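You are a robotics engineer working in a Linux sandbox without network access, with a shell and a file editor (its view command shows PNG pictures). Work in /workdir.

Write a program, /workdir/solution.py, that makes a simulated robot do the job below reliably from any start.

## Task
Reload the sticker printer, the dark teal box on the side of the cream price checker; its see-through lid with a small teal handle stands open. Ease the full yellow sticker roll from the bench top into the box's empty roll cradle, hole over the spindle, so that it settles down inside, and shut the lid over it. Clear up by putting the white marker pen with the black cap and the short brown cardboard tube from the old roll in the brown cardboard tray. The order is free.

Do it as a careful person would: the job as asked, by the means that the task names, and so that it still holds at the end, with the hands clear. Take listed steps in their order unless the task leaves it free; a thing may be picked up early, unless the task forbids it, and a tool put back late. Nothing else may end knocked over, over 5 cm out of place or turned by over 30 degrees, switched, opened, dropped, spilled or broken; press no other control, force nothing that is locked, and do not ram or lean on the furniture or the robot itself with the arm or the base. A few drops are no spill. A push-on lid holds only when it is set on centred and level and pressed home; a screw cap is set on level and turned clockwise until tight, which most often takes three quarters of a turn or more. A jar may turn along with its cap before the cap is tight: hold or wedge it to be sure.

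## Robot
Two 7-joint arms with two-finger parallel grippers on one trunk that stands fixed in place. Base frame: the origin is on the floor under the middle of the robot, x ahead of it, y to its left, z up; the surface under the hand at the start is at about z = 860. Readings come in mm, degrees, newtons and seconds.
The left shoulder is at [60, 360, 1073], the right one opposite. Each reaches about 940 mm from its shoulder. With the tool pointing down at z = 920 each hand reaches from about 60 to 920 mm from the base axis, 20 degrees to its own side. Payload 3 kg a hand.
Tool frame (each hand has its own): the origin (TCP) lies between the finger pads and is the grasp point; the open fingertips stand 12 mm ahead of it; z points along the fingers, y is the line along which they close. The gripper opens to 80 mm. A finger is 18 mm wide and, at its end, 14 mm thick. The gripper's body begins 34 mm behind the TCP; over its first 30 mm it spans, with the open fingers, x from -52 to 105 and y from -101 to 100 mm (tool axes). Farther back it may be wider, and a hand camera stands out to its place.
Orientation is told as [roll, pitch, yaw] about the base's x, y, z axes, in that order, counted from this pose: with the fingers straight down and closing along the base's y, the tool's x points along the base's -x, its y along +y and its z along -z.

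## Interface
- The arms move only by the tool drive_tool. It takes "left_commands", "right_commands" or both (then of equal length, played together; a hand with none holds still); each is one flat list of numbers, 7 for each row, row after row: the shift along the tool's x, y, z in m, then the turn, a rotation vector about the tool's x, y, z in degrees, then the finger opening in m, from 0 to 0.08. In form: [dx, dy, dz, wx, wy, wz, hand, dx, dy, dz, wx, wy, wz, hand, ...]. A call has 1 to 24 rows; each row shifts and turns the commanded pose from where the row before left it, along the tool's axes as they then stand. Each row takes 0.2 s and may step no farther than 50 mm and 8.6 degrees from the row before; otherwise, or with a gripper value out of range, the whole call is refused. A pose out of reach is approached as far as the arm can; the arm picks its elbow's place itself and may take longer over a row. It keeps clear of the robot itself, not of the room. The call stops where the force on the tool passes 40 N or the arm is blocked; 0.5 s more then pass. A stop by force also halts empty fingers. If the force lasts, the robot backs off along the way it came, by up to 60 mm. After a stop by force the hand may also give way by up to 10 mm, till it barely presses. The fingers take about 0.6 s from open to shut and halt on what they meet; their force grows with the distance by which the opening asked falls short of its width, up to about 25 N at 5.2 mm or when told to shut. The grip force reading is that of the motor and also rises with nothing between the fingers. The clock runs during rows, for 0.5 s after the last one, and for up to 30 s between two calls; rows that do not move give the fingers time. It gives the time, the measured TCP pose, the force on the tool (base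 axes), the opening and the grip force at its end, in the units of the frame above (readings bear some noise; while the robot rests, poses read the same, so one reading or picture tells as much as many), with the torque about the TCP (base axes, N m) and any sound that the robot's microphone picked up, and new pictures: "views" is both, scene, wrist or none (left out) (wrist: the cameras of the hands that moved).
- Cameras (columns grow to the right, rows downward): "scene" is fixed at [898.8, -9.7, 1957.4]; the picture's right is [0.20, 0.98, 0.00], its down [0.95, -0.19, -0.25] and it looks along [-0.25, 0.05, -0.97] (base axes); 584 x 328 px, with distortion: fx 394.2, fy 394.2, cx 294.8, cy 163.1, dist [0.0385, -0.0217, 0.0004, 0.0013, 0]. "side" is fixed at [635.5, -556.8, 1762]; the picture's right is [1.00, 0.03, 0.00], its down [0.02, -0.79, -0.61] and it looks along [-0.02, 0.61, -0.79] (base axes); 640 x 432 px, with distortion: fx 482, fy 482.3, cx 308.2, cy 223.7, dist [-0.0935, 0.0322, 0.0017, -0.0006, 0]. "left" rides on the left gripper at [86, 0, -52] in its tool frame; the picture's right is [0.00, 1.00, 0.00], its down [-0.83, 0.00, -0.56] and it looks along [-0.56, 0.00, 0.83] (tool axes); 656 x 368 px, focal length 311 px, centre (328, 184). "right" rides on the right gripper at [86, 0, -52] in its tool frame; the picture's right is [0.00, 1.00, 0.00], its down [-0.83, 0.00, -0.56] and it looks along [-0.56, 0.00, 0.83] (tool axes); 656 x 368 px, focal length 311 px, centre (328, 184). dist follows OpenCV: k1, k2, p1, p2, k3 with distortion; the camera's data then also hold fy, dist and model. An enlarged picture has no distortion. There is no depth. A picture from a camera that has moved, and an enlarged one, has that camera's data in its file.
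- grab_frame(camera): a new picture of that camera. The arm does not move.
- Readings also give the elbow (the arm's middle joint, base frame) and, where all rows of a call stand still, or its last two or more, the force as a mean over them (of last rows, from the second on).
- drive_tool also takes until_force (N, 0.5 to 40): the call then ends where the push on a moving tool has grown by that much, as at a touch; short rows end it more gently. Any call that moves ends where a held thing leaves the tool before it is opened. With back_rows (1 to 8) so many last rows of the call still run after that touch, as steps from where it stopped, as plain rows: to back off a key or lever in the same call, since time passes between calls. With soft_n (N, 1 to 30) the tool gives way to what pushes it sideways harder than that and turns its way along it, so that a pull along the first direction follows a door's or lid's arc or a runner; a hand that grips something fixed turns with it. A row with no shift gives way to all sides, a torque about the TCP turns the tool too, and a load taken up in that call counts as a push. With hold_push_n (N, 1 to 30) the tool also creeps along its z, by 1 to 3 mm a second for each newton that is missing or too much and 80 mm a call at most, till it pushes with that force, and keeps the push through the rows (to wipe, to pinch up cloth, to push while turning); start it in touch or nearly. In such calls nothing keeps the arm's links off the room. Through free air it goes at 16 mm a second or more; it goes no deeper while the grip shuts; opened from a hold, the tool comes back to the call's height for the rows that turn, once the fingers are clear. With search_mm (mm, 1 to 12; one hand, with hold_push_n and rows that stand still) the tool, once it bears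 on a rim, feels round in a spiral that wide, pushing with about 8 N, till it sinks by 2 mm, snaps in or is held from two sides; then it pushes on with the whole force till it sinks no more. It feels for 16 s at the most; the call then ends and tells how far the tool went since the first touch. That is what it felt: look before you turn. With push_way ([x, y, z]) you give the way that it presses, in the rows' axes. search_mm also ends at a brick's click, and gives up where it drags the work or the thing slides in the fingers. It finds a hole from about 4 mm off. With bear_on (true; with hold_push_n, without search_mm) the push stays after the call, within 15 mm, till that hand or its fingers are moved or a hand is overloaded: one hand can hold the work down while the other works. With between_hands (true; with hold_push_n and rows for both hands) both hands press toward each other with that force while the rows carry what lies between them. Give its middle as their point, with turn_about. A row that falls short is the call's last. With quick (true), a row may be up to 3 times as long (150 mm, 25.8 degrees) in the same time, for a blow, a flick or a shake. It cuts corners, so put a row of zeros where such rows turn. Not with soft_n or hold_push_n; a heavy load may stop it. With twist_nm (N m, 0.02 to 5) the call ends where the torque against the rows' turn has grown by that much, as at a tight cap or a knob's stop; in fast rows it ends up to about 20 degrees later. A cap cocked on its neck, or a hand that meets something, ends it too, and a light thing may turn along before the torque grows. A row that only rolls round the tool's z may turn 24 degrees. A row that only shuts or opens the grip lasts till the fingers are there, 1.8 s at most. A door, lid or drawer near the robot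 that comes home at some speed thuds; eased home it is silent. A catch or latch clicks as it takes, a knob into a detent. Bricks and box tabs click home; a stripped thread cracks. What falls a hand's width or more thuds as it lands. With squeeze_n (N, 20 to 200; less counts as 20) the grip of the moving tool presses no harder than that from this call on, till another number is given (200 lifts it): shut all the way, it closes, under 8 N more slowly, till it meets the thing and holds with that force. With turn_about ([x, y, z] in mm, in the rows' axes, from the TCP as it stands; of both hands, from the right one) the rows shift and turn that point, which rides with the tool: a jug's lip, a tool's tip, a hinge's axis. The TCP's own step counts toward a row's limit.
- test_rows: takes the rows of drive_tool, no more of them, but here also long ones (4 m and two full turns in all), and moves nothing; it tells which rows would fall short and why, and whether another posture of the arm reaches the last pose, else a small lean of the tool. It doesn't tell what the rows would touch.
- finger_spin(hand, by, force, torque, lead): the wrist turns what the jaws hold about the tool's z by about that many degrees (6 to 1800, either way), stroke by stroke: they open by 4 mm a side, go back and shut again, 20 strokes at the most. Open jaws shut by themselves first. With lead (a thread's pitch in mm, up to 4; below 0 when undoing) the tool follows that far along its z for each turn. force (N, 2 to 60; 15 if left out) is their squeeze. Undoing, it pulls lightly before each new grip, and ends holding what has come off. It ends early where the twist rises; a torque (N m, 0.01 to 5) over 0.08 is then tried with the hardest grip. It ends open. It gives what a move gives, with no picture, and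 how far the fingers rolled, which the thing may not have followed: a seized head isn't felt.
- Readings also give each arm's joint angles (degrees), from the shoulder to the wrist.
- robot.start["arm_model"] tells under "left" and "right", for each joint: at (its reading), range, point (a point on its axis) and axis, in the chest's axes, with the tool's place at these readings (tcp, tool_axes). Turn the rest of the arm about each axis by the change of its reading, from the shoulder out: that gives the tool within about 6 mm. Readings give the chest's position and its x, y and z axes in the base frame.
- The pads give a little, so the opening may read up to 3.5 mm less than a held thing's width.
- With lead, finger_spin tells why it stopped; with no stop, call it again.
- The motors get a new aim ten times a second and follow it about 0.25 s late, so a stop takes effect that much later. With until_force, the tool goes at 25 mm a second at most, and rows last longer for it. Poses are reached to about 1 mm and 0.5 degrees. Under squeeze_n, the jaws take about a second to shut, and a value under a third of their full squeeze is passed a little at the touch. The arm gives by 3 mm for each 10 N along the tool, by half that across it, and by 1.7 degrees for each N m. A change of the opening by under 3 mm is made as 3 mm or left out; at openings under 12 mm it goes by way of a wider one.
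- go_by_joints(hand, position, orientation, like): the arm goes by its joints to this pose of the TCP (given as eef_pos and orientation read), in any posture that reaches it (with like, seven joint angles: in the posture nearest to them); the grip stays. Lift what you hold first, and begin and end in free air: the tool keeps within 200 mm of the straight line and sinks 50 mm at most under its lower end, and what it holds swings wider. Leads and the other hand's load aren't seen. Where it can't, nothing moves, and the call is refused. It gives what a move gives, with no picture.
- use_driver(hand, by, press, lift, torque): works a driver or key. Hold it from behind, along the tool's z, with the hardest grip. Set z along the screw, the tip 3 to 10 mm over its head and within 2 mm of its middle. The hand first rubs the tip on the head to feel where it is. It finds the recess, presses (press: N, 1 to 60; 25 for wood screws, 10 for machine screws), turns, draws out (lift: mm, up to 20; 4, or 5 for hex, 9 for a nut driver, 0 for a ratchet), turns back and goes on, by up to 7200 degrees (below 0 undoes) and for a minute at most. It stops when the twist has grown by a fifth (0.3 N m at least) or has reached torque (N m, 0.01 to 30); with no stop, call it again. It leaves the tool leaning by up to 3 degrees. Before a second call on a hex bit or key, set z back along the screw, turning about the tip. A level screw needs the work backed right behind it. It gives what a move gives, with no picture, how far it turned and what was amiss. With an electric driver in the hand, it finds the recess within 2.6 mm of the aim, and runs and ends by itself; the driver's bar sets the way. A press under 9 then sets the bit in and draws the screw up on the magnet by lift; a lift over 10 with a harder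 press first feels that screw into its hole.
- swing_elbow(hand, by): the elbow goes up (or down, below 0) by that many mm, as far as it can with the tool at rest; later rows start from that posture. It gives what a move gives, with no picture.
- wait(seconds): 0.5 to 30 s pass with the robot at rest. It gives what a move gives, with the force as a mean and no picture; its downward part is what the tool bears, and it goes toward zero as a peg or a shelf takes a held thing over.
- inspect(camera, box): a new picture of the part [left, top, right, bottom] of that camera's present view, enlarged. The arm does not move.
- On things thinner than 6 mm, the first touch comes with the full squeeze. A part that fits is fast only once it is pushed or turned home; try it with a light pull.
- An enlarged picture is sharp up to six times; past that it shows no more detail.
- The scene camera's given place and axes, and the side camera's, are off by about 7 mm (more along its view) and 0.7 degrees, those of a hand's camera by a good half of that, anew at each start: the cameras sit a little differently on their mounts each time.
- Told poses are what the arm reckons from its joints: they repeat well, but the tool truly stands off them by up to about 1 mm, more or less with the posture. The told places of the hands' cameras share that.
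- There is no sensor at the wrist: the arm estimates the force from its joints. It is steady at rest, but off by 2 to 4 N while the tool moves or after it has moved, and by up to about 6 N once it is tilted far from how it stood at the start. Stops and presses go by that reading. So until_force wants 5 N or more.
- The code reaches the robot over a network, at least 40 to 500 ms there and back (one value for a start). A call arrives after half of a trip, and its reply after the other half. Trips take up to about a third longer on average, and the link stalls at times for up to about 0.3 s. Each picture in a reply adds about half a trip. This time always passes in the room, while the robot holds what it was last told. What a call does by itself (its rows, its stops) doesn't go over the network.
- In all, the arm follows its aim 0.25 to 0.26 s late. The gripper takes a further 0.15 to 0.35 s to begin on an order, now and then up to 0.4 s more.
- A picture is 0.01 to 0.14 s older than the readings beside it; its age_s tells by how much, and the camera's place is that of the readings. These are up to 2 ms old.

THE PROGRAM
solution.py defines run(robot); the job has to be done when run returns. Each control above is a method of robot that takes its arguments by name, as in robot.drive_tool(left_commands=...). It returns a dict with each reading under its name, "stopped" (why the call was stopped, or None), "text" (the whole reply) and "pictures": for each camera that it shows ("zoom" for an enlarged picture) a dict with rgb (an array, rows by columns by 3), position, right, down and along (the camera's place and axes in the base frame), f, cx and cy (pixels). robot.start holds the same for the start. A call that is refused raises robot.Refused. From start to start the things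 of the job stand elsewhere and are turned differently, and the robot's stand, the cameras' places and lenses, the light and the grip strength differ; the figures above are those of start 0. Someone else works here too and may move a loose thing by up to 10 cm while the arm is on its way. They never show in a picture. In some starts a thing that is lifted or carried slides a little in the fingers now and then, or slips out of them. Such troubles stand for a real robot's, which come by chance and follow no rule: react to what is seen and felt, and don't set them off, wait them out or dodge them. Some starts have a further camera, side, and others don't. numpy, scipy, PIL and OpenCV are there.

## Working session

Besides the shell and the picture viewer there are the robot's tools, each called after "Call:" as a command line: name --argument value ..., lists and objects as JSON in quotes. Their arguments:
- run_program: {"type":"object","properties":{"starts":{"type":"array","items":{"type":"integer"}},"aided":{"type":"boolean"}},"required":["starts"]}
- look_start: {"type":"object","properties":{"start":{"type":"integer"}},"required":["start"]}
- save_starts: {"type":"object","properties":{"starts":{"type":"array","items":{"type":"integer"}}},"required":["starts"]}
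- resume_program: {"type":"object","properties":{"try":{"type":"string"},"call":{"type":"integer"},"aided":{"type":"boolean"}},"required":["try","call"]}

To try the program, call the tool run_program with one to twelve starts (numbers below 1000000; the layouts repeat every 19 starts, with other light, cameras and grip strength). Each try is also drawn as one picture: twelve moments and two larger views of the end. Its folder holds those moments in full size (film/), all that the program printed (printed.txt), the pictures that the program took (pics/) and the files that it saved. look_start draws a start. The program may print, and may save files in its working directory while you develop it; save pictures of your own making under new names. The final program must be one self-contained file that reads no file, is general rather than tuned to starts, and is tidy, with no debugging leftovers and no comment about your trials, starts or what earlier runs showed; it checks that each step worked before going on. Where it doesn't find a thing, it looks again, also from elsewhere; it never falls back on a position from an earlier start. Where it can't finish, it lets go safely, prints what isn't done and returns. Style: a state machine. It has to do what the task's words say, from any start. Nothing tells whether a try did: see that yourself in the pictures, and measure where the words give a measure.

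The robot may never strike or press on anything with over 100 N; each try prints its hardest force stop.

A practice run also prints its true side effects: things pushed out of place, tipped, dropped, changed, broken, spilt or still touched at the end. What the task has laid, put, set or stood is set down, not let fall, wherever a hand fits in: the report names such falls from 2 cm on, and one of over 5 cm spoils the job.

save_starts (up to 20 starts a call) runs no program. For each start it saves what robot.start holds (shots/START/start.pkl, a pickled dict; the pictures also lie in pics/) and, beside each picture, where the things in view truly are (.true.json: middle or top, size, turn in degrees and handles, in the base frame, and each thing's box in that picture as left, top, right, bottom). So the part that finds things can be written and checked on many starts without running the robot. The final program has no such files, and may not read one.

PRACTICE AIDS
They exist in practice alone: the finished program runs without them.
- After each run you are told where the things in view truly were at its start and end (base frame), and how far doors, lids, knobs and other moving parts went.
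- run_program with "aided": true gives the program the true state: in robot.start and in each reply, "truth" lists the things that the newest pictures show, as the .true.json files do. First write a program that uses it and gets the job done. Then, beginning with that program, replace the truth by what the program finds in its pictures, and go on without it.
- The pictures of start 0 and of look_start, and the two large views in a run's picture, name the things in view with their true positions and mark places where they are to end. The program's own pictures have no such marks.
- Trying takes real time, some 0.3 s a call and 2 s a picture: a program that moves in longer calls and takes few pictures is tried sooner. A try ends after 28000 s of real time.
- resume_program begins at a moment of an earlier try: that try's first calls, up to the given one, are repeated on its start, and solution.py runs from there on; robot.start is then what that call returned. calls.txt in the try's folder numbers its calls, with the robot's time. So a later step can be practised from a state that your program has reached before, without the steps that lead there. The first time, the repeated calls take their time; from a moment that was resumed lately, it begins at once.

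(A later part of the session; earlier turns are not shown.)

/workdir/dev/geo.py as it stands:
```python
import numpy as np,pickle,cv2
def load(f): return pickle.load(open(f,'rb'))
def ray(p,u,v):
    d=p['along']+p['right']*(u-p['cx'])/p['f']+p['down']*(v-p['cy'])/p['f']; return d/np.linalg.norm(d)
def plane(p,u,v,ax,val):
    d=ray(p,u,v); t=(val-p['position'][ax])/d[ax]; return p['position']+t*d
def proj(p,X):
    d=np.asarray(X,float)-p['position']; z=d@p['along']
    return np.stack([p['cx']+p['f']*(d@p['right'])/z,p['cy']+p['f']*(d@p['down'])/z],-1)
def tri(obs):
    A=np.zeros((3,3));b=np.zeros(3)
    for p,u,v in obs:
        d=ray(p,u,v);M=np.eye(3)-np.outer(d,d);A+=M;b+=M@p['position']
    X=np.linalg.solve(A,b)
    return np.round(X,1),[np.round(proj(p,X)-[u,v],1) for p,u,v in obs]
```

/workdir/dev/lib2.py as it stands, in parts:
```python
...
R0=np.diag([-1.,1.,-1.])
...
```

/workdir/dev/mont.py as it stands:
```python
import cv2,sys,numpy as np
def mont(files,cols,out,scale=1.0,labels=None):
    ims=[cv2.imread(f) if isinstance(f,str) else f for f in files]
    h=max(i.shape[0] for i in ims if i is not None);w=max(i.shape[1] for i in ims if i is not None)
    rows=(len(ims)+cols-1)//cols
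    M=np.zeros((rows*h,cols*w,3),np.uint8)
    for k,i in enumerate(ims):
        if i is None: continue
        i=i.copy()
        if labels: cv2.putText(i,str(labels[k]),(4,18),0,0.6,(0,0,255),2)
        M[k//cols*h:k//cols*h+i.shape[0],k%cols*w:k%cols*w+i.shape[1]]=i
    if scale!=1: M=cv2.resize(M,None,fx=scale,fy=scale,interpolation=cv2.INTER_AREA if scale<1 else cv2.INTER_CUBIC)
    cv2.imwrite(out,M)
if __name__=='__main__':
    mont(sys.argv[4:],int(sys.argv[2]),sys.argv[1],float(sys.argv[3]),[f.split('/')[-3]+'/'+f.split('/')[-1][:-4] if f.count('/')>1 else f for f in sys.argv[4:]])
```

```bash
cd /workdir
cat runs/006_start2/test.txt | cut -c1-1500; echo; python3 - <<'E'
import pickle,numpy as np,cv2,sys
sys.path.insert(0,'dev')
from mont import mont
for s in (2,10):
    for n in 'L0 L1 L2 Lpen1 Lpen2 Ltube1 Ltube2 R0 R1 Rb1 Rb2 Rr1 Rr2'.split():
        p=pickle.load(open(f'runs/006_start{s}/{n}.pkl','rb')); print(n,p['truth']['sticker roll']['centre'][:2],end='; ')
    print()
ims=[];lab=[]
for s,ns in ((12,'L0 L1 L2 Lpen1 Lpen2 Ltube2 R0 R1 Rb1 Rb2 Rr1 Rr2'),):
    for n in ns.split():
        p=pickle.load(open(f'runs/006_start{s}/{n}.pkl','rb')); ims.append(p['rgb'][...,::-1].copy());lab.append(n)
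mont(ims,3,'dev/m1.png',0.85,lab)
E
head -12 runs/006_start10/printed.txt | cut -c1-140
```

```text
{'stopped': None, 'text': 'right hand would fall short: row 6, 7, 8, 9, 10 (row 6: the arm is stretched; short by 11.0 mm and 0.0 degrees; no clear posture reaches the last pose from here)', 'right hand would fall short': 'row 6, 7, 8, 9, 10 (row 6: the arm is stretched; short by 11.0 mm and 0.0 degrees; no clear posture reaches the last pose from here)', 'pictures': {}}{'stopped': None, 'text': 'every row is in reach', 'every row is in reach': '', 'truth': [{'name': 'sticker roll', 'centre': [630.0, 176.0, 882.0], 'size': [52.0, 52.0, 44.0], 'yaw': -159.0, 'tilt': 0, 'foot_top_z': [860.0, 904.0]}, {'name': 'sticker roll bay', 'top': [667.0, -224.0, 905.0], 'size': [65.0, 66.0], 'yaw': 180.0}, {'name': 'sticker roll lid', 'centre': [667.0, -288.0, 1013.0], 'handles': [[667.0, -317.0, 1044.0]], 'moves': 'turns', 'axis': [1.0, 0.0, 0.0], 'pivot': [668.0, -273.0, 959.0], 'now': 105.0, 'shut_open': [0.0, 105.0]}, {'name': 'marker pen', 'centre': [761.0, 293.0, 869.0], 'size': [135.0, 20.0, 18.0], 'yaw': 89.0, 'tilt': 0, 'foot_top_z': [860.0, 878.0]}, {'name': 'cardboard delivery tray', 'centre': [900.0, 150.0, 887.0], 'size': [215.0, 150.0, 55.0], 'yaw': 180.0, 'tilt': 0, 'foot_top_z': [860.0, 915.0]}, {'name': 'empty roll core', 'centre': [593.0, 222.0, 882.0], 'size': [27.0, 27.0, 44.0], 'yaw': -19.0, 'tilt': 0, 'foot_top_z': [860.0, 904.0]}, {'name': 'sponge', 'centre': [610.0, 10.0, 876.0], 'corners': [[632.0, -40.0, 863.0], [647.0, 49.0, 863.0], [588.0, 59.0, 877.0], [573.0,

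L0 [581.0, 139.0]; L1 [581.0, 139.0]; L2 [581.0, 139.0]; Lpen1 [581.0, 139.0]; Lpen2 [581.0, 139.0]; Ltube1 [581.0, 139.0]; Ltube2 [581.0, 139.0]; R0 [581.0, 139.0]; R1 [581.0, 139.0]; Rb1 [581.0, 139.0]; Rb2 [581.0, 139.0]; Rr1 [581.0, 139.0]; Rr2 [607.0, 159.0]; 
L0 [768.0, 16.0]; L1 [768.0, 16.0]; L2 [768.0, 16.0]; Lpen1 [768.0, 16.0]; Lpen2 [768.0, 16.0]; Ltube1 [768.0, 16.0]; Ltube2 [768.0, 16.0]; R0 [768.0, 16.0]; R1 [768.0, 16.0]; Rb1 [768.0, 16.0]; Rb2 [768.0, 16.0]; Rr1 [768.0, 16.0]; Rr2 [765.0, -34.0]; 
r [450, -330, 1250, 0, 0, 0] err [0.9, 0.6, -0.7] 0.0 F [-2.6, -1.1, 1.6] gap 80.1 0.1 J [4, -29, 1, 122, 0, 88, 4] t 2.8 
l [600, 130, 1200, 0, 0, 0] err [0.2, 0.1, 0.6] 0.2 F [-0.8, -1.6, -0.4] gap 80.1 0.0 J [18, 5, 5, 94, 0, 82, 23] t 4.5 
l [600, 130, 1200, 0, 0, -180] err [-0.1, 1.1, 0.4] 0.4 F [-0.5, -1.4, -0.5] gap 80.1 0.2 J [12, 4, 11, 94, -1, 82, -156] t 10.4 
l [620, 130, 1200, 0, 34, -180] err [-0.4, 0.8, 0.6] 0.4 F [-0.6, -0.4, -0.9] gap 80.1 0.0 J [12, -8, 12, 120, -19, 39, -144] t 12.3 
l [860, 150, 1150, -10, 40, -180] err [-0.4, 1.6, -0.8] 0.6 F [0.4, -0.2, -2.3] gap 80.1 0.1 J [6, 32, 12, 76, -17, 33, -165] t 15.0 
l [901, 276, 1000, -4, 35, -180] err [0.4, 1.1, 1.1] 0.2 F [-1.0, -1.2, -1.8] gap 80.1 0.0 J [-1, 45, 9, 75, -14, 26, -170] t 17.4 
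l [926, 274, 955, -4, 35, -180] err [-0.2, 1.3, 1.1] 0.3 F [-1.2, 0.1, -1.5] gap 80.1 0.0 J [0, 54, 8, 65, -14, 26, -170] t 19.2 
l [926, 274, 1005, -4, 35, -180] err [-0.6, 1.9, -0.2] 0.3 F [-0.9, -0.3, -1.8] gap 80.1 0.1 J [-1, 51, 10, 64, -14, 31, -171] t 20.9 
l [593, 228, 1000, -9, 35, -180] err [-0.3, 1.6, 0.6] 0.2 F [-0.2, 0.1, -1.2] gap 80.1 0.1 J [4, -1, 6, 146, -27, 1, -152] t 23.5 
l [617, 224, 955, -9, 35, -180] err [-0.8, 1.9, 0.4] 0.4 F [-0.6, -0.3, -2.1] gap 80.1 0.1 J [9, 9, -3, 138, -57, -3, -126] t 25.4 
l [617, 224, 1005, -9, 35, -180] err [-1.0, 1.6, 0.5] 0.4 F [-0.8, -1.1, -1.8] gap 80.1 0.0 J [-5, 2, 15, 142, -24, 2, -155] t 27.3 
l [420, 450, 1250, 0, 0, -180] err [-0.2, 0.7, 0.7] 0.5 F [-0.4, -0.4, -1.4] gap 80.1 0.0 J [-5, -34, -7, 124, -4, 89, -191] t 30.0 
```

View /workdir/dev/m1.png

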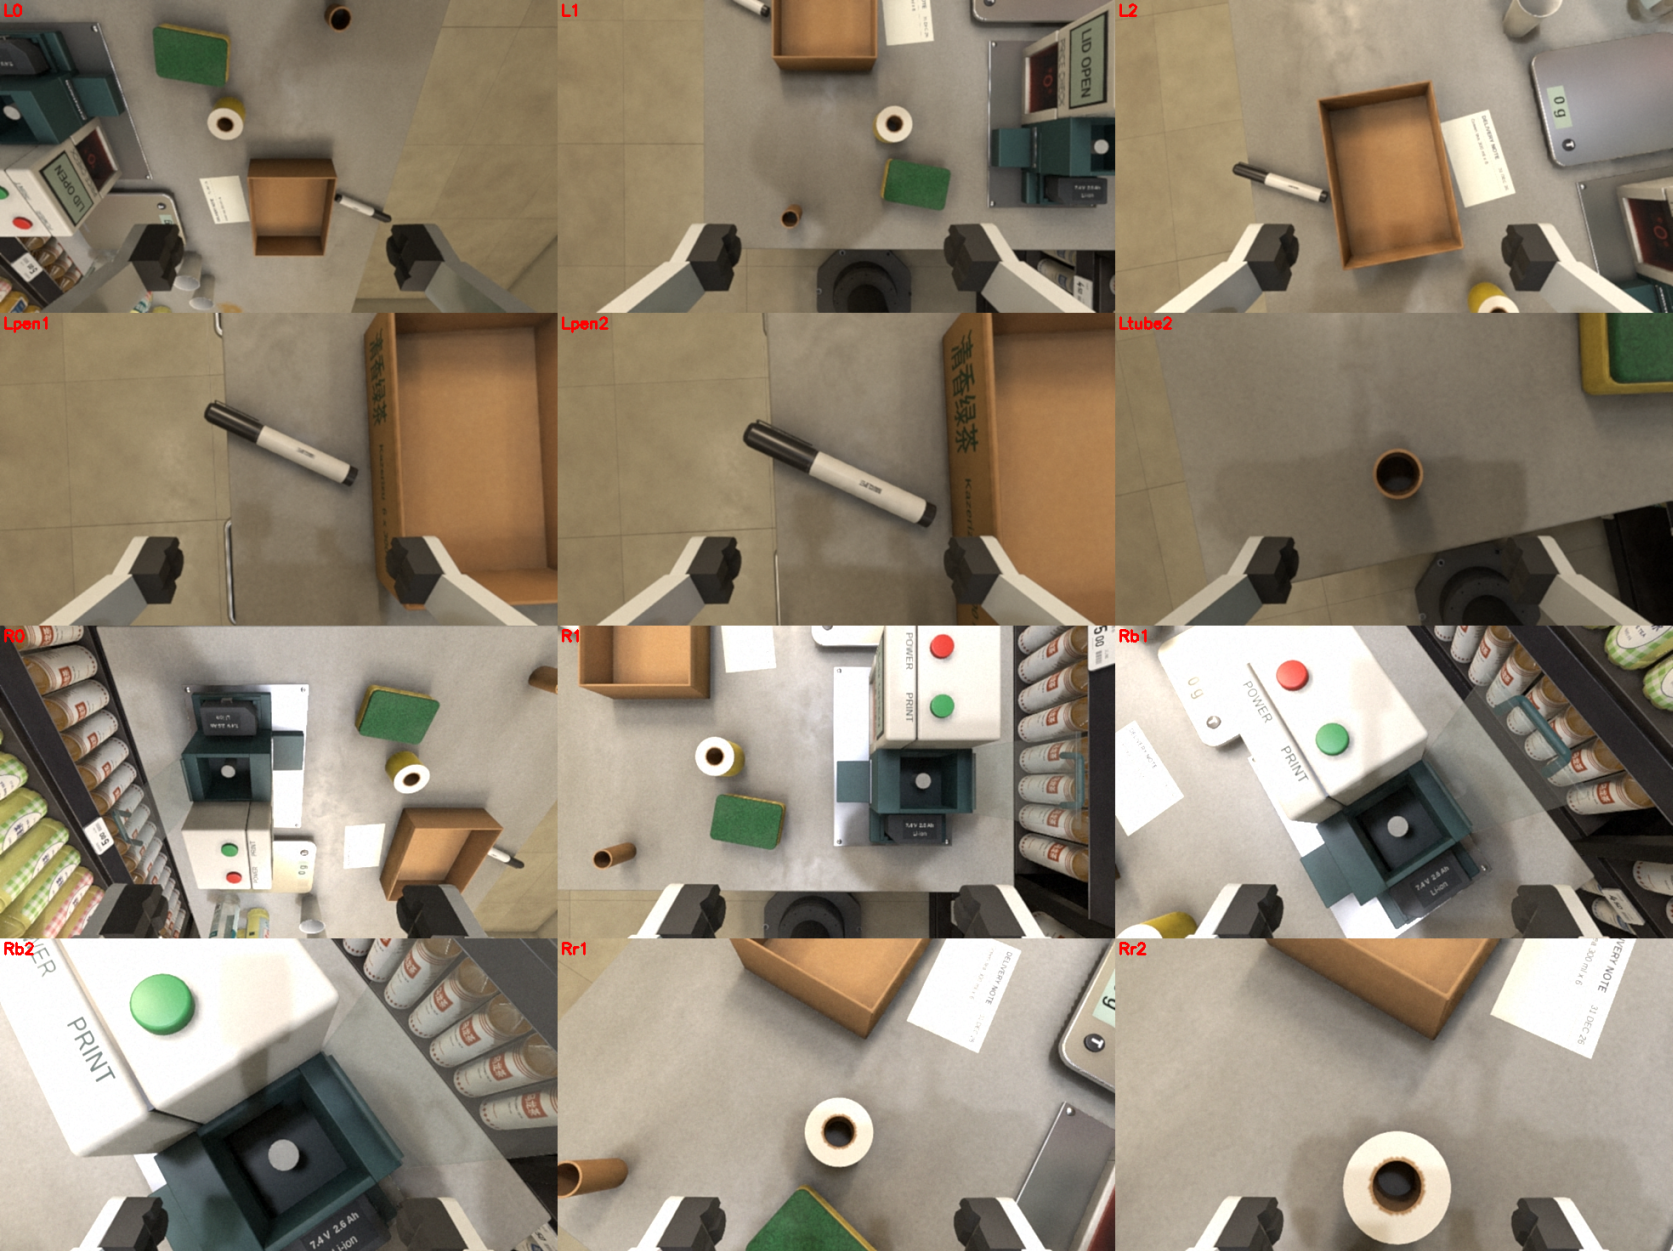

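```bash
cd /workdir/dev; cat > t2.py <<'E'
from geo import *
import json,glob
def truth(i):
    th={}
    for f in glob.glob(f'../shots/{i}/pics/*.true.json'):
        for t in json.load(open(f))['things']: th.setdefault(t['name'],t)
    return th
rows={}
for i in range(19):
    s=load(f'../shots/{i}/start.pkl');T=truth(i)
    S=np.array(T['sticker roll bay']['top']);tr=np.array(T['cardboard delivery tray']['centre'])
    for c in('left','right'):
        p=s['pictures'][c];im=cv2.GaussianBlur(p['rgb'].astype(np.float32),(0,0),0.8)
        def col(X):
            u,v=proj(p,X)
            if 2<u<653 and 2<v<365 and not(v>255 and 60<abs(u-328)<260): return im[int(v),int(u)]
        B=[col([S[0]+a,S[1]+b,860]) for a in range(-140,300,20) for b in range(130,560,20)];ref=np.median([b for b in B if b is not None],0)
        rows.setdefault('ref',[]).append([np.log(ref[0]/ref[1]),np.log(ref[2]/ref[1]),ref[1]])
        def side(cn,r):
            d=p['position']-cn;d[2]=0;return cn+r*d/np.linalg.norm(d)-[0,0,8] if np.linalg.norm(d)>150 else cn+1e4
        pen=np.array(T['marker pen']['centre']);a=np.radians(T['marker pen']['yaw']);u=np.array([np.cos(a),np.sin(a),0])
        roll=np.array(T['sticker roll']['centre']);tube=np.array(T['empty roll core']['centre'])
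        pts=dict(trayfloor=tr+[40,0,-24],traywall=tr+[-107,0,0],floor=[700,S[1]+1000,0],yellow=side(roll,26),tube=side(tube,13),tubehole=tube+[0,0,22],rolltop=roll+[0,20,22],sponge=[S[0]-57,S[1]+234,892],penplus=pen+45*u,penminus=pen-30*u,teal=[S[0],S[1]+45,956],green=[S[0]+69.5,S[1]+7,1015],red=[S[0]+125.5,S[1]+7,1015],spindle=[S[0],S[1],937])
        for k,X in pts.items():
            x=col(np.array(X,float))
            if x is not None:
                x=x/ref+0.04;rows.setdefault(k,[]).append([np.log(x[0]/x[1]),np.log(x[2]/x[1]),x[1]])
for k,v in rows.items():
    q=np.percentile(v,[5,50,95],axis=0).T
    print(f'{k:10}{len(v):3}','r',q[0].round(2),'b',q[1].round(2),'G',q[2].round(2))
ims=[]
for s,n in((12,'L2'),(2,'Lpen2'),(9,'Rr1'),(10,'Rr1')):
    p=load(f'../runs/006_start{s}/{n}.pkl');ims.append(cv2.resize(np.hstack([p['rgb'][255:368,130:240,::-1],p['rgb'][255:368,416:526,::-1]]),None,fx=4,fy=4,interpolation=cv2.INTER_CUBIC))
from mont import mont
mont(ims,2,'m1.png')
E
python3 t2.py
```

```text
ref        38 r [0.05 0.09 0.12] b [-0.19 -0.13 -0.07] G [103.51 123.7  153.16]
traywall   36 r [0.19 0.23 0.26] b [-0.42 -0.34 -0.29] G [0.43 0.51 0.59]
floor      38 r [-0.04 -0.    0.03] b [-0.12 -0.07  0.03] G [0.67 1.1  1.25]
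yellow     36 r [0.05 0.09 0.12] b [-1.21 -1.02 -0.43] G [0.49 0.71 0.98]
tube       20 r [0.06 0.23 0.26] b [-0.47 -0.33 -0.07] G [0.3  0.43 0.61]
tubehole   23 r [0.17 0.33 0.46] b [-0.6 -0.4 -0.2] G [0.08 0.18 0.71]
rolltop    36 r [-0.06 -0.02  0.36] b [-0.54  0.01  0.04] G [0.25 1.66 1.81]
sponge     38 r [-0.59 -0.52 -0.48] b [-0.34 -0.29 -0.26] G [0.67 0.72 0.79]
penplus    30 r [-0.04  0.01  0.23] b [-0.32 -0.03  0.06] G [0.22 0.39 0.61]
penminus   30 r [-0.06 -0.02  0.06] b [-0.08  0.03  0.06] G [0.55 1.31 1.6 ]
teal       29 r [-0.42 -0.21 -0.16] b [0.08 0.11 0.13] G [0.54 0.7  0.89]
green      21 r [-0.6  -0.47 -0.12] b [-0.35 -0.24  0.03] G [0.95 1.21 1.53]
red        23 r [-0.04  0.62  0.85] b [-0.03  0.    0.08] G [0.6  0.76 1.65]
spindle    25 r [-0.13 -0.06 -0.03] b [0.04 0.08 0.11] G [0.35 1.22 1.45]
trayfloor  22 r [0.17 0.2  0.22] b [-0.29 -0.27 -0.25] G [0.96 1.01 1.07]
```

View /workdir/dev/m1.png

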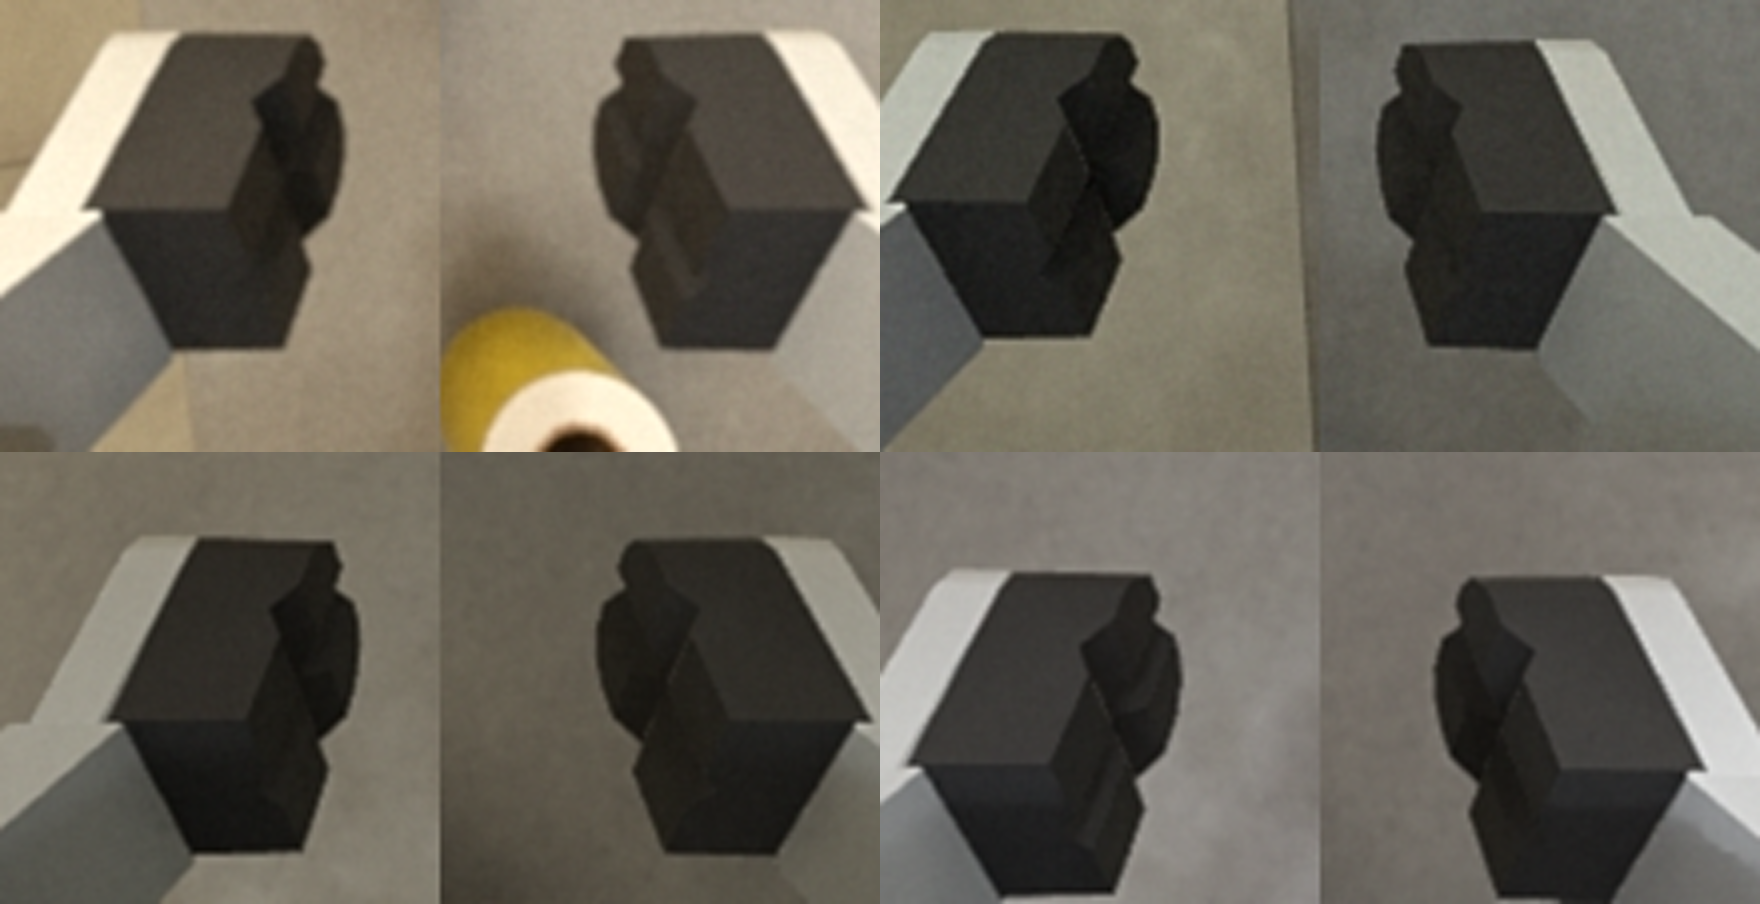

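```bash
cd /workdir/dev; mkdir -p src; cat > src/a_head.py <<'E'
"""Reload the sticker printer and clear the marker pen and the old tube into the tray.

The hand cameras find everything.  A state machine (class Job) picks the next
open part of the job, does it, checks it and goes back to look again whenever
something was moved, slipped or did not work.  Lengths are mm, angles degrees.
"""
import itertools
from dataclasses import dataclass, replace

import cv2
import numpy as np
from scipy.optimize import least_squares
from scipy.spatial.transform import Rotation

# ---------------------------------------------------------------- dimensions

BENCH = 860.0
UP = np.array([0.0, 0.0, 1.0])

CYLINDERS = {"roll": (26.0, 44.0), "tube": (13.5, 44.0), "pen": (9.0, 135.0)}  # radius, length
ROLL_CORE = 13.6
PEN_CAP, PEN_PLUG = 50.0, 8.0
TRAY, TRAY_WALL = np.array([215.0, 150.0, 55.0]), 3.0
SPONGE = np.array([90.0, 60.0, 32.0])

# The printer's frame lies on the bench under the spindle, x towards the buttons.
SPINDLE_RADIUS, SPINDLE_TOP = 9.0, 77.0
CRADLE_FLOOR, CRADLE_RIM = 45.0, 96.0
GREEN_BUTTON, RED_BUTTON = np.array([69.5, 7.0, 155.0]), np.array([125.5, 7.0, 155.0])
HINGE, LID_OPEN = np.array([0.0, -49.0, 99.0]), 105.0
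HANDLE_ARM, HANDLE_LEAD = 95.7, 12.4  # the handle's bar: distance from the hinge, angle ahead of the lid
PRINTER_BLOCKS = (  # x from, x to, y from, y to, top
    (-90, 178, -62, 105, 4),      # base plate
    (-88, -37, -56, 62, 56),      # battery and its dock
    (-37, 37, -52, 58, 96),       # printer box
    (-29, 29, 58, 102, 32),       # sticker chute
    (37, 161, -52, 62, 156),      # price checker
    (-37, 37, -98, -47, 208),     # open lid
)

# Boxes (low corner, high corner) in the tool frame; a finger's y counts from its pad.
FINGER = (((-9, 0, -9), (9, 14, 10.5)), ((-10.5, 7, -36), (10.5, 25, -9)))
HAND = (
    ((-19, -102, -105), (19, 102, -34)),   # body
    ((-53, -16, -81), (-28, 16, -44)),     # counterweight
    ((66, -16, -84), (105, 16, -49)),      # camera
    ((-46, -46, -200), (46, 46, -105)),    # wrist
)
CAMERA_AT = np.array([86.0, 0.0, -52.0])
CAMERA_AXES = np.array([[0, 1, 0], [-0.827, 0, -0.5622], [-0.5622, 0, 0.827]])
PAD_OUTLINE = np.array([PADOUTLINE])  # of the right-hand pad as its camera sees it, y from the pad's face


# ------------------------------------------------------------------- helpers

def heading(angle):
    return np.array([np.cos(np.radians(angle)), np.sin(np.radians(angle)), 0.0])


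def bearing(vector):
    return float(np.degrees(np.arctan2(vector[1], vector[0])))


def wrap(angle):
    return (angle + 180.0) % 360.0 - 180.0


def about_z(angle):
    return np.column_stack([heading(angle), heading(angle + 90), UP])


def apart(a, b):
    """Distance between two places, seen from above."""
    return float(np.hypot(a[0] - b[0], a[1] - b[1]))


def ramp(values, zero, one):
    return np.clip((values - zero) / (one - zero), 0, 1)


def corners(low, high):
    return np.array(list(itertools.product(*zip(low, high))), float)


def circle(radius, count):
    angles = np.arange(count) * 2 * np.pi / count
    return radius * np.column_stack([np.cos(angles), np.sin(angles), np.zeros(count)])


def climb(score, start, steps, halvings=5):
    """Pattern search for a maximum; returns the place and its score."""
    best, steps = np.array(start, float), np.array(steps, float)
    top = score(best)
    for _ in range(halvings):
        for _ in range(12):
            trials = best + np.vstack([np.diag(steps), -np.diag(steps)])
            scores = [score(trial) for trial in trials]
            if max(scores) <= top:
                break
            best, top = trials[int(np.argmax(scores))], max(scores)
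        steps = steps / 2
    return best, top


@dataclass
class Block:
    """A box-like thing, or the printer: its foot point and heading."""
    foot: np.ndarray
    yaw: float

    def to_base(self, points):
        return np.asarray(points, float) @ about_z(self.yaw).T + self.foot

    def to_local(self, points):
        return (np.asarray(points, float) - self.foot) @ about_z(self.yaw)

    def box(self, size):
        return self.to_base(corners(size * [-0.5, -0.5, 0], size * [0.5, 0.5, 1]))


@dataclass
class Item:
    """The roll, the tube or the pen: a cylinder that stands or lies."""
    name: str
    centre: np.ndarray
    yaw: float = 0.0
    standing: bool = False

    @property
    def radius(self):
        return CYLINDERS[self.name][0]

    @property
    def length(self):
        return CYLINDERS[self.name][1]

    @property
    def axis(self):
        return UP if self.standing else heading(self.yaw)

    @property
    def half_height(self):
        return self.length / 2 if self.standing else self.radius

    def surface(self, rings=2):
        ring = circle(self.radius, 20)
        if not self.standing:
            ring = ring[:, ::-1] @ about_z(self.yaw).T
        steps = np.linspace(-0.5, 0.5, rings) * self.length
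        return self.centre + np.vstack([ring + step * self.axis for step in steps])

E
cat > src/b_vision.py <<'E'

# -------------------------------------------------------------------- vision

@dataclass
class Mount:
    """How a hand camera differs from what the robot tells, and how it shows the bench's grey."""
    shift: np.ndarray
    twist: float
    grey: np.ndarray

    def from_tool(self, points):
        return ((points - CAMERA_AT) @ CAMERA_AXES.T - self.shift) @ about_z(self.twist)


class View:
    """A hand camera's picture with its geometry and its colours relative to the bench."""

    def __init__(self, picture, mount, gap):
        told = np.array([picture[key] for key in ("right", "down", "along")], float)
        self.origin = np.asarray(picture["position"], float) + mount.shift @ told
        self.axes = about_z(mount.twist).T @ told
        self.focal = picture["f"]
        self.middle = np.array([picture["cx"], picture["cy"]]) - 0.5
        rgb = cv2.GaussianBlur(np.asarray(picture["rgb"], np.float32), (0, 0), 0.8)
        self.rgb = (rgb / mount.grey + 0.04).astype(np.float32)
        self.light = np.log(self.rgb.mean(axis=2))
        self.red = np.log(self.rgb[..., 0] / self.rgb[..., 1])
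        self.blue = np.log(self.rgb[..., 2] / self.rgb[..., 1])
        self.clear = np.ones(self.light.shape, np.float32)
        for (low, high), side in itertools.product(FINGER, (1, -1)):
            finger = (corners(low, high) + [0, gap / 2, 0]) * [1, side, 1]
            self.clear *= 1 - self.fill(self.pixels(mount.from_tool(finger)), 3)

    @property
    def yellow(self):
        return ramp(-self.blue - 1.5 * self.red, 0.25, 0.45) * ramp(self.red, -0.2, -0.1)

    @property
    def brown(self):
        return ramp(self.red, 0.06, 0.14) * ramp(-self.blue, 0.08, 0.18) * (1 - self.yellow)

    @property
    def green(self):
        return ramp(-self.red, 0.2, 0.32) * ramp(-self.blue, 0.03, 0.12)

    @property
    def crimson(self):
        return ramp(self.red, 0.28, 0.42) * ramp(self.blue + 0.5 * self.red, 0.0, 0.1)

    def pixels(self, seen):
        return self.middle + self.focal * seen[..., :2] / np.maximum(seen[..., 2:], 1.0)

    def project(self, points):
        return self.pixels((points - self.origin) @ self.axes.T)

    def on_plane(self, pixels, height):
        flat = (np.asarray(pixels, float) - self.middle) / self.focal
        rays = flat @ self.axes[:2] + self.axes[2]
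        return self.origin + rays * (height - self.origin[2]) / np.minimum(rays[..., 2:], -1e-3)

    def fill(self, pixels, grow=0):
        """Mask of the pixels' convex hull."""
        mask = np.zeros(self.light.shape, np.uint8)
        cv2.fillConvexPoly(mask, cv2.convexHull(np.clip(pixels, -3000, 3000).round().astype(np.int32)), 1)
        return cv2.dilate(mask, np.ones((2 * grow + 1,) * 2, np.uint8))

    def without(self, shapes):
        """Mask of the pixels that show neither a finger nor one of these convex shapes."""
        mask = self.clear.copy()
        for shape in shapes:
            if ((shape - self.origin) @ self.axes[2]).min() > 5:
                mask *= 1 - self.fill(self.project(shape), 2)
        return mask

    def sample(self, image, points):
        """The image where the points show; NaN outside it and behind the fingers."""
        pixels = self.project(points)
        values = read(image, pixels)
        values[read(self.clear, pixels) < 0.99] = np.nan
        return values

    def blobs(self, mask, height, smallest, largest):
        """Centres, on a level plane, of the mask's patches whose area there (mm2) is in range."""
        count, _, stats, middles = cv2.connectedComponentsWithStats((mask > 0.5).astype(np.uint8))
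        found = []
        for label in sorted(range(1, count), key=lambda k: -stats[k, cv2.CC_STAT_AREA])[:40]:
            centre, right, below = self.on_plane(middles[label] + [[0, 0], [1, 0], [0, 1]], height)
            area = stats[label, cv2.CC_STAT_AREA] * np.linalg.norm(np.cross(right - centre, below - centre))
            if smallest <= area <= largest:
                found.append(centre)
        return found

    def seeds(self, mask, height, spacing, where):
        """Evenly spaced places on a level plane that the mask shows and `where` accepts."""
        places = self.on_plane(np.argwhere(mask * self.clear > 0.5)[:, ::-1], height)
        places = places[where(places)]
        cells = np.round(places[:, :2] / spacing).astype(np.int64) @ [100000, 1]
        return places[np.unique(cells, return_index=True)[1]]


def read(image, pixels, border=cv2.BORDER_CONSTANT):
    """Bilinear samples of an image at an array of pixel places."""
    flat = np.clip(pixels, -1e4, 1e4).reshape(-1, 2).astype(np.float32)
    padded = np.vstack([flat, np.zeros((-len(flat) % 256, 2), np.float32)]).reshape(-1, 256, 2)
    values = cv2.remap(image, padded, None, cv2.INTER_LINEAR, borderMode=border)
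    return values.reshape((-1,) + image.shape[2:])[:len(flat)].reshape(pixels.shape[:-1] + image.shape[2:])


def known_mean(values, least=0.3):
    """Mean along the last axis of what is in view; NaN where too little is."""
    seen = np.isfinite(values)
    mean = np.where(seen, values, 0).sum(axis=-1) / np.maximum(seen.sum(axis=-1), 1)
    return np.where(seen.mean(axis=-1) >= least, mean, np.nan)


def calibrate(picture, gap):
    """The camera's mount, from where its own finger pads show over the bench; None if they don't."""
    rgb = np.asarray(picture["rgb"], np.float32)
    height, width = rgb.shape[:2]
    middle = rgb[:height * 2 // 3, width // 4:width * 3 // 4].reshape(-1, 3) + 1
    tint = np.log(middle[:, [0, 2]] / middle[:, [1]])
    plain = np.abs(tint - np.median(tint, axis=0)).max(axis=1) < 0.08
    if not plain.any():
        return None
    grey = np.median(middle[plain], axis=0)
    view = View(picture, Mount(np.zeros(3), 0.0, grey), gap)
    blend = np.linspace(0.2, 0.8, 3)[:, None, None]
    edges = np.array([(PAD_OUTLINE + [0, gap / 2, 0]) * [1, side, 1] for side in (1, -1)])

    def contrast(guess, light, reach):
        outline = view.pixels(Mount(guess[:3], guess[3], grey).from_tool(edges))
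        along = np.diff(outline, axis=1)
        normal = along[..., ::-1] * np.array([[[-1, 1]], [[1, -1]]]) / np.linalg.norm(along, axis=2, keepdims=True)
        points = outline[:, :-1] + blend[..., None] * along
        outside, inside = (read(light, points + k * normal, cv2.BORDER_REPLICATE) for k in (reach, -reach))
        return float(np.tanh(outside - inside).mean())

    soft = cv2.GaussianBlur(view.light, (0, 0), 2.5)
    grid = itertools.product(np.arange(-9, 9.1, 1.5), np.arange(-9, 9.1, 1.5), np.arange(-9, 9.1, 3), [0])
    start = max((np.array(guess) for guess in grid), key=lambda guess: contrast(guess, soft, 3))
    start, _ = climb(lambda guess: contrast(guess, soft, 3), start, [1, 1, 2, 0.4], 2)
    best, score = climb(lambda guess: contrast(guess, view.light, 1.2), start, [0.5, 0.5, 1, 0.2])
    return Mount(best[:3], best[3], grey) if score > 0.25 else None


def fit_outline(view, weight, shape, starts, steps):
    """Pose at which a convex shape covers most weight (+1 its colour, -1 others, 0 unknown).

    Returns the pose, the weight per covered pixel and the share of the shape that is in sight.
    """
    sums = np.cumsum(np.pad(weight, 1), axis=1).astype(np.float32)
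    blend = ((np.arange(8) + 0.5) / 8)[:, None, None]

    def outline(pose):
        return cv2.convexHull(view.project(shape(pose)).astype(np.float32))[:, 0]

    def covered(pose):
        hull = outline(pose)
        sides = np.roll(hull, -1, axis=0) - hull
        rows = read(sums, hull + blend * sides + [0.5, 1], cv2.BORDER_REPLICATE)
        return float(rows.mean(axis=0) @ sides[:, 1])

    starts = sorted(starts, key=covered, reverse=True)[:3]
    pose, total = max((climb(covered, start, steps) for start in starts), key=lambda fit: fit[1])
    area = max(cv2.contourArea(outline(pose)), 1.0)
    return pose, total / area, float(((weight != 0) * view.fill(outline(pose))).sum()) / area


def fit_rings(view, centre, radii, height_sd):
    """Centre of concentric level circles from their edges, and the share of edge points that agree."""
    spokes, guess = circle(1.0, 60), np.array(centre, float)
    share = 0.0
    for reach in (0.3, 0.15, 0.1):
        rays, wanted = [], []
        for radius in radii:
            span = radius + max(reach * radius, 2.0) * np.linspace(-1, 1, 41)
            profile = view.sample(view.rgb, guess + spokes[:, None] * span[:, None])
            slope = np.linalg.norm(profile[:, 4:] - profile[:, :-4], axis=2)
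            whole = np.isfinite(slope).all(axis=1)
            slope = np.maximum(slope[whole] - 0.7 * slope[whole].max(axis=1, keepdims=True), 0) + 1e-9
            edge = slope @ span[2:-2] / slope.sum(axis=1)
            rays.append(guess + spokes[whole] * edge[:, None] - view.origin)
            wanted.append(np.full(len(edge), radius))
        rays, wanted = np.vstack(rays), np.concatenate(wanted)
        if len(rays) < 20:
            return guess, 0.0

        def misses(trial):
            points = view.origin + rays * (trial[2] - view.origin[2]) / rays[:, 2:]
            return np.linalg.norm(points - trial, axis=1) - wanted

        guess = least_squares(lambda trial: np.append(misses(trial), (trial[2] - centre[2]) / height_sd),
                              guess, loss="cauchy", f_scale=0.5).x
        share = float((np.abs(misses(guess)) < 1.2).mean())
    return guess, share


def find_spindle(view, near):
    """Centre of the spindle's bright top in the dark cradle, close to where it is expected."""
    shifts = np.array(list(itertools.product(np.arange(-12, 13, 2), np.arange(-12, 13, 2), [0])))
    places = (near + shifts)[:, None]
    contrast = (known_mean(view.sample(view.light, places + circle(SPINDLE_RADIUS - 2.5, 12)), 0.9)
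                - known_mean(view.sample(view.light, places + circle(SPINDLE_RADIUS + 3.5, 12)), 0.9))
    contrast = np.nan_to_num(contrast)
    if contrast.max() < 0.45:
        return None
    centre, share = fit_rings(view, places[contrast.argmax(), 0], [SPINDLE_RADIUS], 0.01)
    return centre if share > 0.6 else None


def find_printer(view):
    """The printer's frame, from the price checker's two buttons and, where it shows, the spindle."""
    height = BENCH + GREEN_BUTTON[2]
    pitch = np.linalg.norm(RED_BUTTON - GREEN_BUTTON)
    pairs = [(green, red) for green in view.blobs(view.green * view.clear, height, 150, 800)
             for red in view.blobs(view.crimson * view.clear, height, 150, 800)
             if abs(apart(green, red) - pitch) < 6
             and known_mean(view.sample(view.light, (green + red) / 2 + circle(8, 8))) > -0.2]
    if not pairs:
        return None
    green, red = min(pairs, key=lambda pair: abs(apart(*pair) - pitch))
    yaw = bearing(red - green)
    printer = Block(green - about_z(yaw) @ GREEN_BUTTON, yaw)
    spindle = find_spindle(view, printer.foot + SPINDLE_TOP * UP)
    if spindle is None:
        return printer
    yaw = bearing((green + red) / 2 - spindle) - bearing(GREEN_BUTTON + RED_BUTTON)
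    return Block(np.array([spindle[0], spindle[1], BENCH]), yaw)


def find_block(view, colour, size, hidden, where):
    """The tray or the sponge, by its colour, and the share of it that is in sight."""
    known = view.without(hidden)
    area = size[0] * size[1]
    for centre in view.blobs(colour * known, BENCH + size[2] / 2, 0.25 * area, 3 * area):
        if where(centre):
            pose, cover, sight = fit_outline(
                view, (2 * colour - 1) * known, lambda p: Block(np.array([p[0], p[1], BENCH]), p[2]).box(size),
                [(centre[0], centre[1], yaw) for yaw in range(-90, 90, 15)], (12, 12, 6))
            if sight > 0.3 and cover > 0.55 * sight:
                return Block(np.array([pose[0], pose[1], BENCH]), pose[2]), sight
    return None, 0.0


def fit_item(view, name, weight, near, standing, floor):
    """The roll or the tube, standing or lying, by its outline; with the share of it that has its colour."""
    def item(pose):
        upright = Item(name, np.zeros(3), pose[2], standing)
        return replace(upright, centre=np.array([pose[0], pose[1], floor + upright.half_height]))

    starts = [(near[0], near[1], yaw) for yaw in ([0] if standing else range(0, 180, 15))]
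    pose, cover, sight = fit_outline(view, weight, lambda p: item(p).surface(), starts, (5, 5, 0 if standing else 8))
    return item(pose), cover / max(sight, 0.7)


def hole_depth(view, item):
    """How much darker the middle of a standing item's top is than its surroundings."""
    top = item.centre + item.half_height * UP
    around = known_mean(view.sample(view.light, top + circle(item.radius + 6, 16)))
    return float(np.nan_to_num(around - known_mean(view.sample(view.light, top + circle(5, 8)))))


def find_tube(view, hidden, where):
    """The brown tube on the bench, standing or lying."""
    known = view.without(hidden)
    brown = view.brown * known
    closed = cv2.morphologyEx(brown, cv2.MORPH_CLOSE, np.ones((3, 3), np.uint8))
    for contour in cv2.findContours((closed > 0.5).astype(np.uint8), cv2.RETR_EXTERNAL, cv2.CHAIN_APPROX_SIMPLE)[0]:
        brown = np.maximum(brown, view.fill(contour[:, 0]) * ramp(view.light, -0.8, -1.1))
    best, top = None, 0.55
    for centre in view.blobs(brown, BENCH + 20, 250, 3500)[:6]:
        if not where(centre):
            continue
        upright, fit = fit_item(view, "tube", (2 * brown - 1) * known, centre, True, BENCH)
        tube = upright
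        if fit < 0.6 or hole_depth(view, upright) < 0.7:
            tube, fit = fit_item(view, "tube", (2 * brown - 1) * known, centre, False, BENCH)
        if fit > top:
            best, top = tube, fit
    return best


def find_roll_top(view, height, where, height_sd=0.01):
    """Centre of the standing roll's top, a white ring round a brown hole, at about this height."""
    places = view.seeds((view.light < -0.25) | (view.brown > 0.5), height, 2.5, where)[:, None]
    if not len(places):
        return None
    ring = view.sample(view.light, places + circle(20, 16))
    hole = view.sample(view.light, places + circle(9, 16))
    contrast = np.sort(np.nan_to_num(ring - hole, nan=9.0), axis=1)[:, 1]
    white = np.nan_to_num(known_mean(np.abs(view.sample(view.blue, places + circle(20, 16)))), nan=9.0) < 0.15
    core = np.nan_to_num(known_mean(view.sample(view.brown, places + circle(12, 16))))
    score = np.where(white & (contrast > 0.25) & (contrast < 9) & (core > 0.3), np.minimum(contrast, 0.8) + core, 0)
    if not score.any():
        return None
    centre, share = fit_rings(view, places[score.argmax(), 0], [ROLL_CORE, CYLINDERS["roll"][0]], height_sd)
    return centre if share > 0.65 else None


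def find_roll(view, hidden, where):
    """The yellow roll on the bench, standing or lying."""
    length = CYLINDERS["roll"][1]
    top = find_roll_top(view, BENCH + length, where)
    if top is not None:
        return Item("roll", top - length / 2 * UP, standing=True)
    known = view.without(hidden)
    yellow = view.yellow * known
    for centre in view.blobs(yellow, BENCH + 26, 1200, 5000):
        if where(centre):
            end = ramp(view.light, 0.1, 0.3) * (1 - yellow)
            roll, fit = fit_item(view, "roll", (2 * yellow - 1 + 0.9 * end) * known, centre, False, BENCH)
            if fit > 0.5:
                return roll
    return None


def pen_contrasts(view, centres, yaws):
    """For each pen pose, how much darker its cap and its plug are than its barrel and than their surroundings."""
    radius, length = CYLINDERS["pen"]
    tip, neck, foot = length / 2, length / 2 - PEN_CAP, PEN_PLUG - length / 2

    def patch(image, along, across):
        local = np.array(list(itertools.product(along, across)))
        cos, sin = np.cos(np.radians(yaws))[:, None], np.sin(np.radians(yaws))[:, None]
        shifts = np.stack([local[:, 0] * cos - local[:, 1] * sin, local[:, 0] * sin + local[:, 1] * cos,
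                           0 * (local[:, 0] * cos)], axis=-1)
        return known_mean(view.sample(image, centres[:, None] + shifts))

    inner, outer = (3 - radius, radius - 3), (-radius - 5, radius + 5)
    cap = patch(view.light, np.linspace(neck + 3, tip - 4, 5), inner)
    plug = patch(view.light, (foot - 5.5, foot - 2.5), (-4, 0, 4))
    barrel = patch(view.light, np.linspace(foot + 3, neck - 3, 6), (-4, 4))
    return np.column_stack([
        barrel - cap, barrel - plug,
        patch(view.light, np.linspace(neck + 3, tip - 4, 5), outer) - cap,
        patch(view.light, (foot - PEN_PLUG - 4,), (-4, 0, 4)) - plug,
        barrel - patch(view.light, np.linspace(foot + 3, neck - 3, 6), outer),
        patch(view.light, (neck - 3,), inner) - patch(view.light, (neck + 3,), inner),
        patch(view.light, (foot + 3,), inner) - patch(view.light, (foot - 3,), inner),
    ])


def fit_pen(view, pen):
    """The pen close to this pose, or None; one of its ends may be out of sight."""
    def contrasts(pose):
        return pen_contrasts(view, np.array([[pose[0], pose[1], pen.centre[2]]]), np.array([pose[2]]))[0]

    seen = np.isfinite(contrasts([pen.centre[0], pen.centre[1], pen.yaw]))
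    pose, _ = climb(lambda p: np.nan_to_num(contrasts(p))[seen].sum(), (*pen.centre[:2], pen.yaw), (3, 3, 3), 4)
    found = contrasts(pose)[:3]
    if np.isnan(found).all() or (found < [0.5, 0.4, 0.2]).any():
        return None
    return Item("pen", np.array([pose[0], pose[1], pen.centre[2]]), pose[2])


def find_pen(view, where):
    """The pen, by its black cap, white barrel and black plug; its yaw points to the cap."""
    radius, length = CYLINDERS["pen"]
    dark = (view.light < -0.6) & (view.brown < 0.5) & (view.green < 0.5)
    caps = view.seeds(dark, BENCH + radius, 4.0, where)
    darker = (known_mean(view.sample(view.light, caps[:, None] + circle(30, 12)))
              - known_mean(view.sample(view.light, caps[:, None] + circle(3, 4)))) if len(caps) else np.zeros(0)
    caps = caps[np.argsort(-np.nan_to_num(darker))[:600]]
    if not len(caps):
        return None
    turns = np.arange(0, 360, 5.0)
    centres = (caps[:, None] - (length - PEN_CAP) / 2 * circle(1.0, len(turns))).reshape(-1, 3)
    yaws = np.tile(turns, len(caps))
    contrasts = np.nan_to_num(pen_contrasts(view, centres, yaws), nan=-1.0)
    score = np.minimum(contrasts, 0.8).sum(axis=1) * (contrasts[:, :3] > [0.5, 0.3, 0.2]).all(axis=1)
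    best = int(score.argmax())
    return fit_pen(view, Item("pen", centres[best], yaws[best])) if score[best] > 2.5 else None

E
cat > mk.py <<'E'
import glob,sys
def build(parts=None,pad=None):
    s=''.join(open(f).read() for f in sorted(glob.glob('/workdir/dev/src/*.py')) if parts is None or f.split('/')[-1][0] in parts)
    return s.replace('PADOUTLINE',pad or '[0,0,0]')
if __name__=='__main__':
    open('/workdir/solution.py','w').write(build()); open('/workdir/dev/sol.py','w').write(build())
E
python3 -c "
import mk;open('sol.py','w').write(mk.build('ab'))"
cat > t3.py <<'E'
# truth-based camera calibration -> pad outline in the tool frame
from sol import *
from geo import load
import pickle
out={}
for s in (1,2,9,10,12,18):
  for hand,names in(('right','R0 R1 Rb1 Rb2 Rr1'),):
    obs=[]
    for n in names.split():
        p=load(f'../runs/006_start{s}/{n}.pkl');T=p['truth']
        if n=='R0': grey=np.median(p['rgb'][100:200,380:420].reshape(-1,3),0)
        if n=='R0':
            q=load(f'../runs/006_start{s}/Rr1.pkl'); grey=np.median(q['rgb'][100:250,100:250].reshape(-1,3),0)
        v=View(p,Mount(np.zeros(3),0,grey),80)
        S=np.array(T['sticker roll bay']['top'])+[0,0,32]; S[0]=round(S[0]/50-.35)*50+17.5;S[1]-=0.2
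        c=find_spindle(v,S) if n!='Rr1' else None
        if c is not None: obs.append((v,v.project(c),S,1))
        R=np.array(T['sticker roll']['centre'])+[0,0,22]
        c=find_roll_top(v,904,lambda P:np.linalg.norm(P[...,:2]-R[:2],axis=-1)<30)
        if c is not None: obs.append((v,v.project(c),R,0))
    out[s]=obs
def res(x,obs,dz):
    Rr=Rotation.from_rotvec(x[3:],degrees=True).as_matrix()
    r=[(v.pixels((((X+k*dz*UP)-v.origin)@v.axes.T-x[:3])@Rr)-uv)*np.linalg.norm(X-v.origin)/311 for v,uv,X,k in obs]
    return np.concatenate(r+[x[3:]/0.4*0.4,x[:3]/4*0.4])
f=least_squares(lambda x:np.concatenate([res(x[6*i:6*i+6],o,x[-1]) for i,o in enumerate(out.values())]),np.zeros(37))
print('spindle dz',f.x[-1])
cal={}
for i,(s,o) in enumerate(out.items()):
    x=f.x[6*i:6*i+6];cal[s]=x;print(s,len(o),x.round(2),np.abs(res(x,o,f.x[-1])[:-6]).max().round(2))
pickle.dump(cal,open('cal.pkl','wb'))
# pad outline (left pad in picture of start 9 and 10, right camera)
for s,off,pts in((9,(0,452),[(198,540),(333,541),(341,565),(335,590),(354,603),(359,645),(348,708),(319,737),(328,768),(303,850)]),(10,(880,452),[(1011,573),(1150,576),(1159,600),(1153,624),(1173,636),(1181,680),(1169,745),(1137,776),(1144,808),(1114,893)])):
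    x=cal[s];Rr=Rotation.from_rotvec(x[3:],degrees=True).as_matrix()
    o=CAMERA_AT+x[:3]@CAMERA_AXES
    L=[]
    for k,(u,v) in enumerate(pts):
        uv=np.array([(u-off[0]+.5)/4-.5+130,(v-off[1]+.5)/4-.5+255])
        d=(Rr@np.append((uv-[327.5,183.5])/310.8,1))@CAMERA_AXES
        P=o+d*((8.8-o[0])/d[0] if k<2 else (-40-o[1])/d[1]); L.append(P)
    print(s,np.round(L,1).tolist())
E
python3 t3.py
```

```text
spindle dz -3.5630622835207753
1 7 [ 5.9   0.17  3.39  0.32 -0.    0.14] 0.85
2 7 [ 0.79  0.57  4.59 -0.36  0.22 -0.07] 1.3
9 7 [-4.41 -1.55 -0.45 -0.41  0.14 -0.03] 1.25
10 8 [ 1.21 -2.63  1.93 -0.19 -0.01  0.02] 1.24
12 4 [ 0.51 -0.58 10.38  0.64 -0.61  0.23] 0.45
18 4 [-0.46  0.26 -8.12  0.41  0.22 -0.08] 0.37
9 [[8.8, -50.3, 11.6], [8.8, -39.7, 11.5], [5.2, -40.0, 12.0], [4.7, -40.0, 10.0], [0.2, -40.0, 12.1], [-3.7, -40.0, 10.9], [-5.6, -40.0, 6.4], [-1.6, -40.0, 1.6], [-5.4, -40.0, 1.3], [-5.5, -40.0, -4.8]]
10 [[8.8, -48.7, 11.3], [8.8, -38.1, 11.0], [2.0, -40.0, 13.9], [1.4, -40.0, 12.1], [-2.8, -40.0, 13.9], [-7.3, -40.0, 12.9], [-9.5, -40.0, 8.4], [-5.7, -40.0, 3.6], [-8.9, -40.0, 2.9], [-8.9, -40.0, -3.4]]
```

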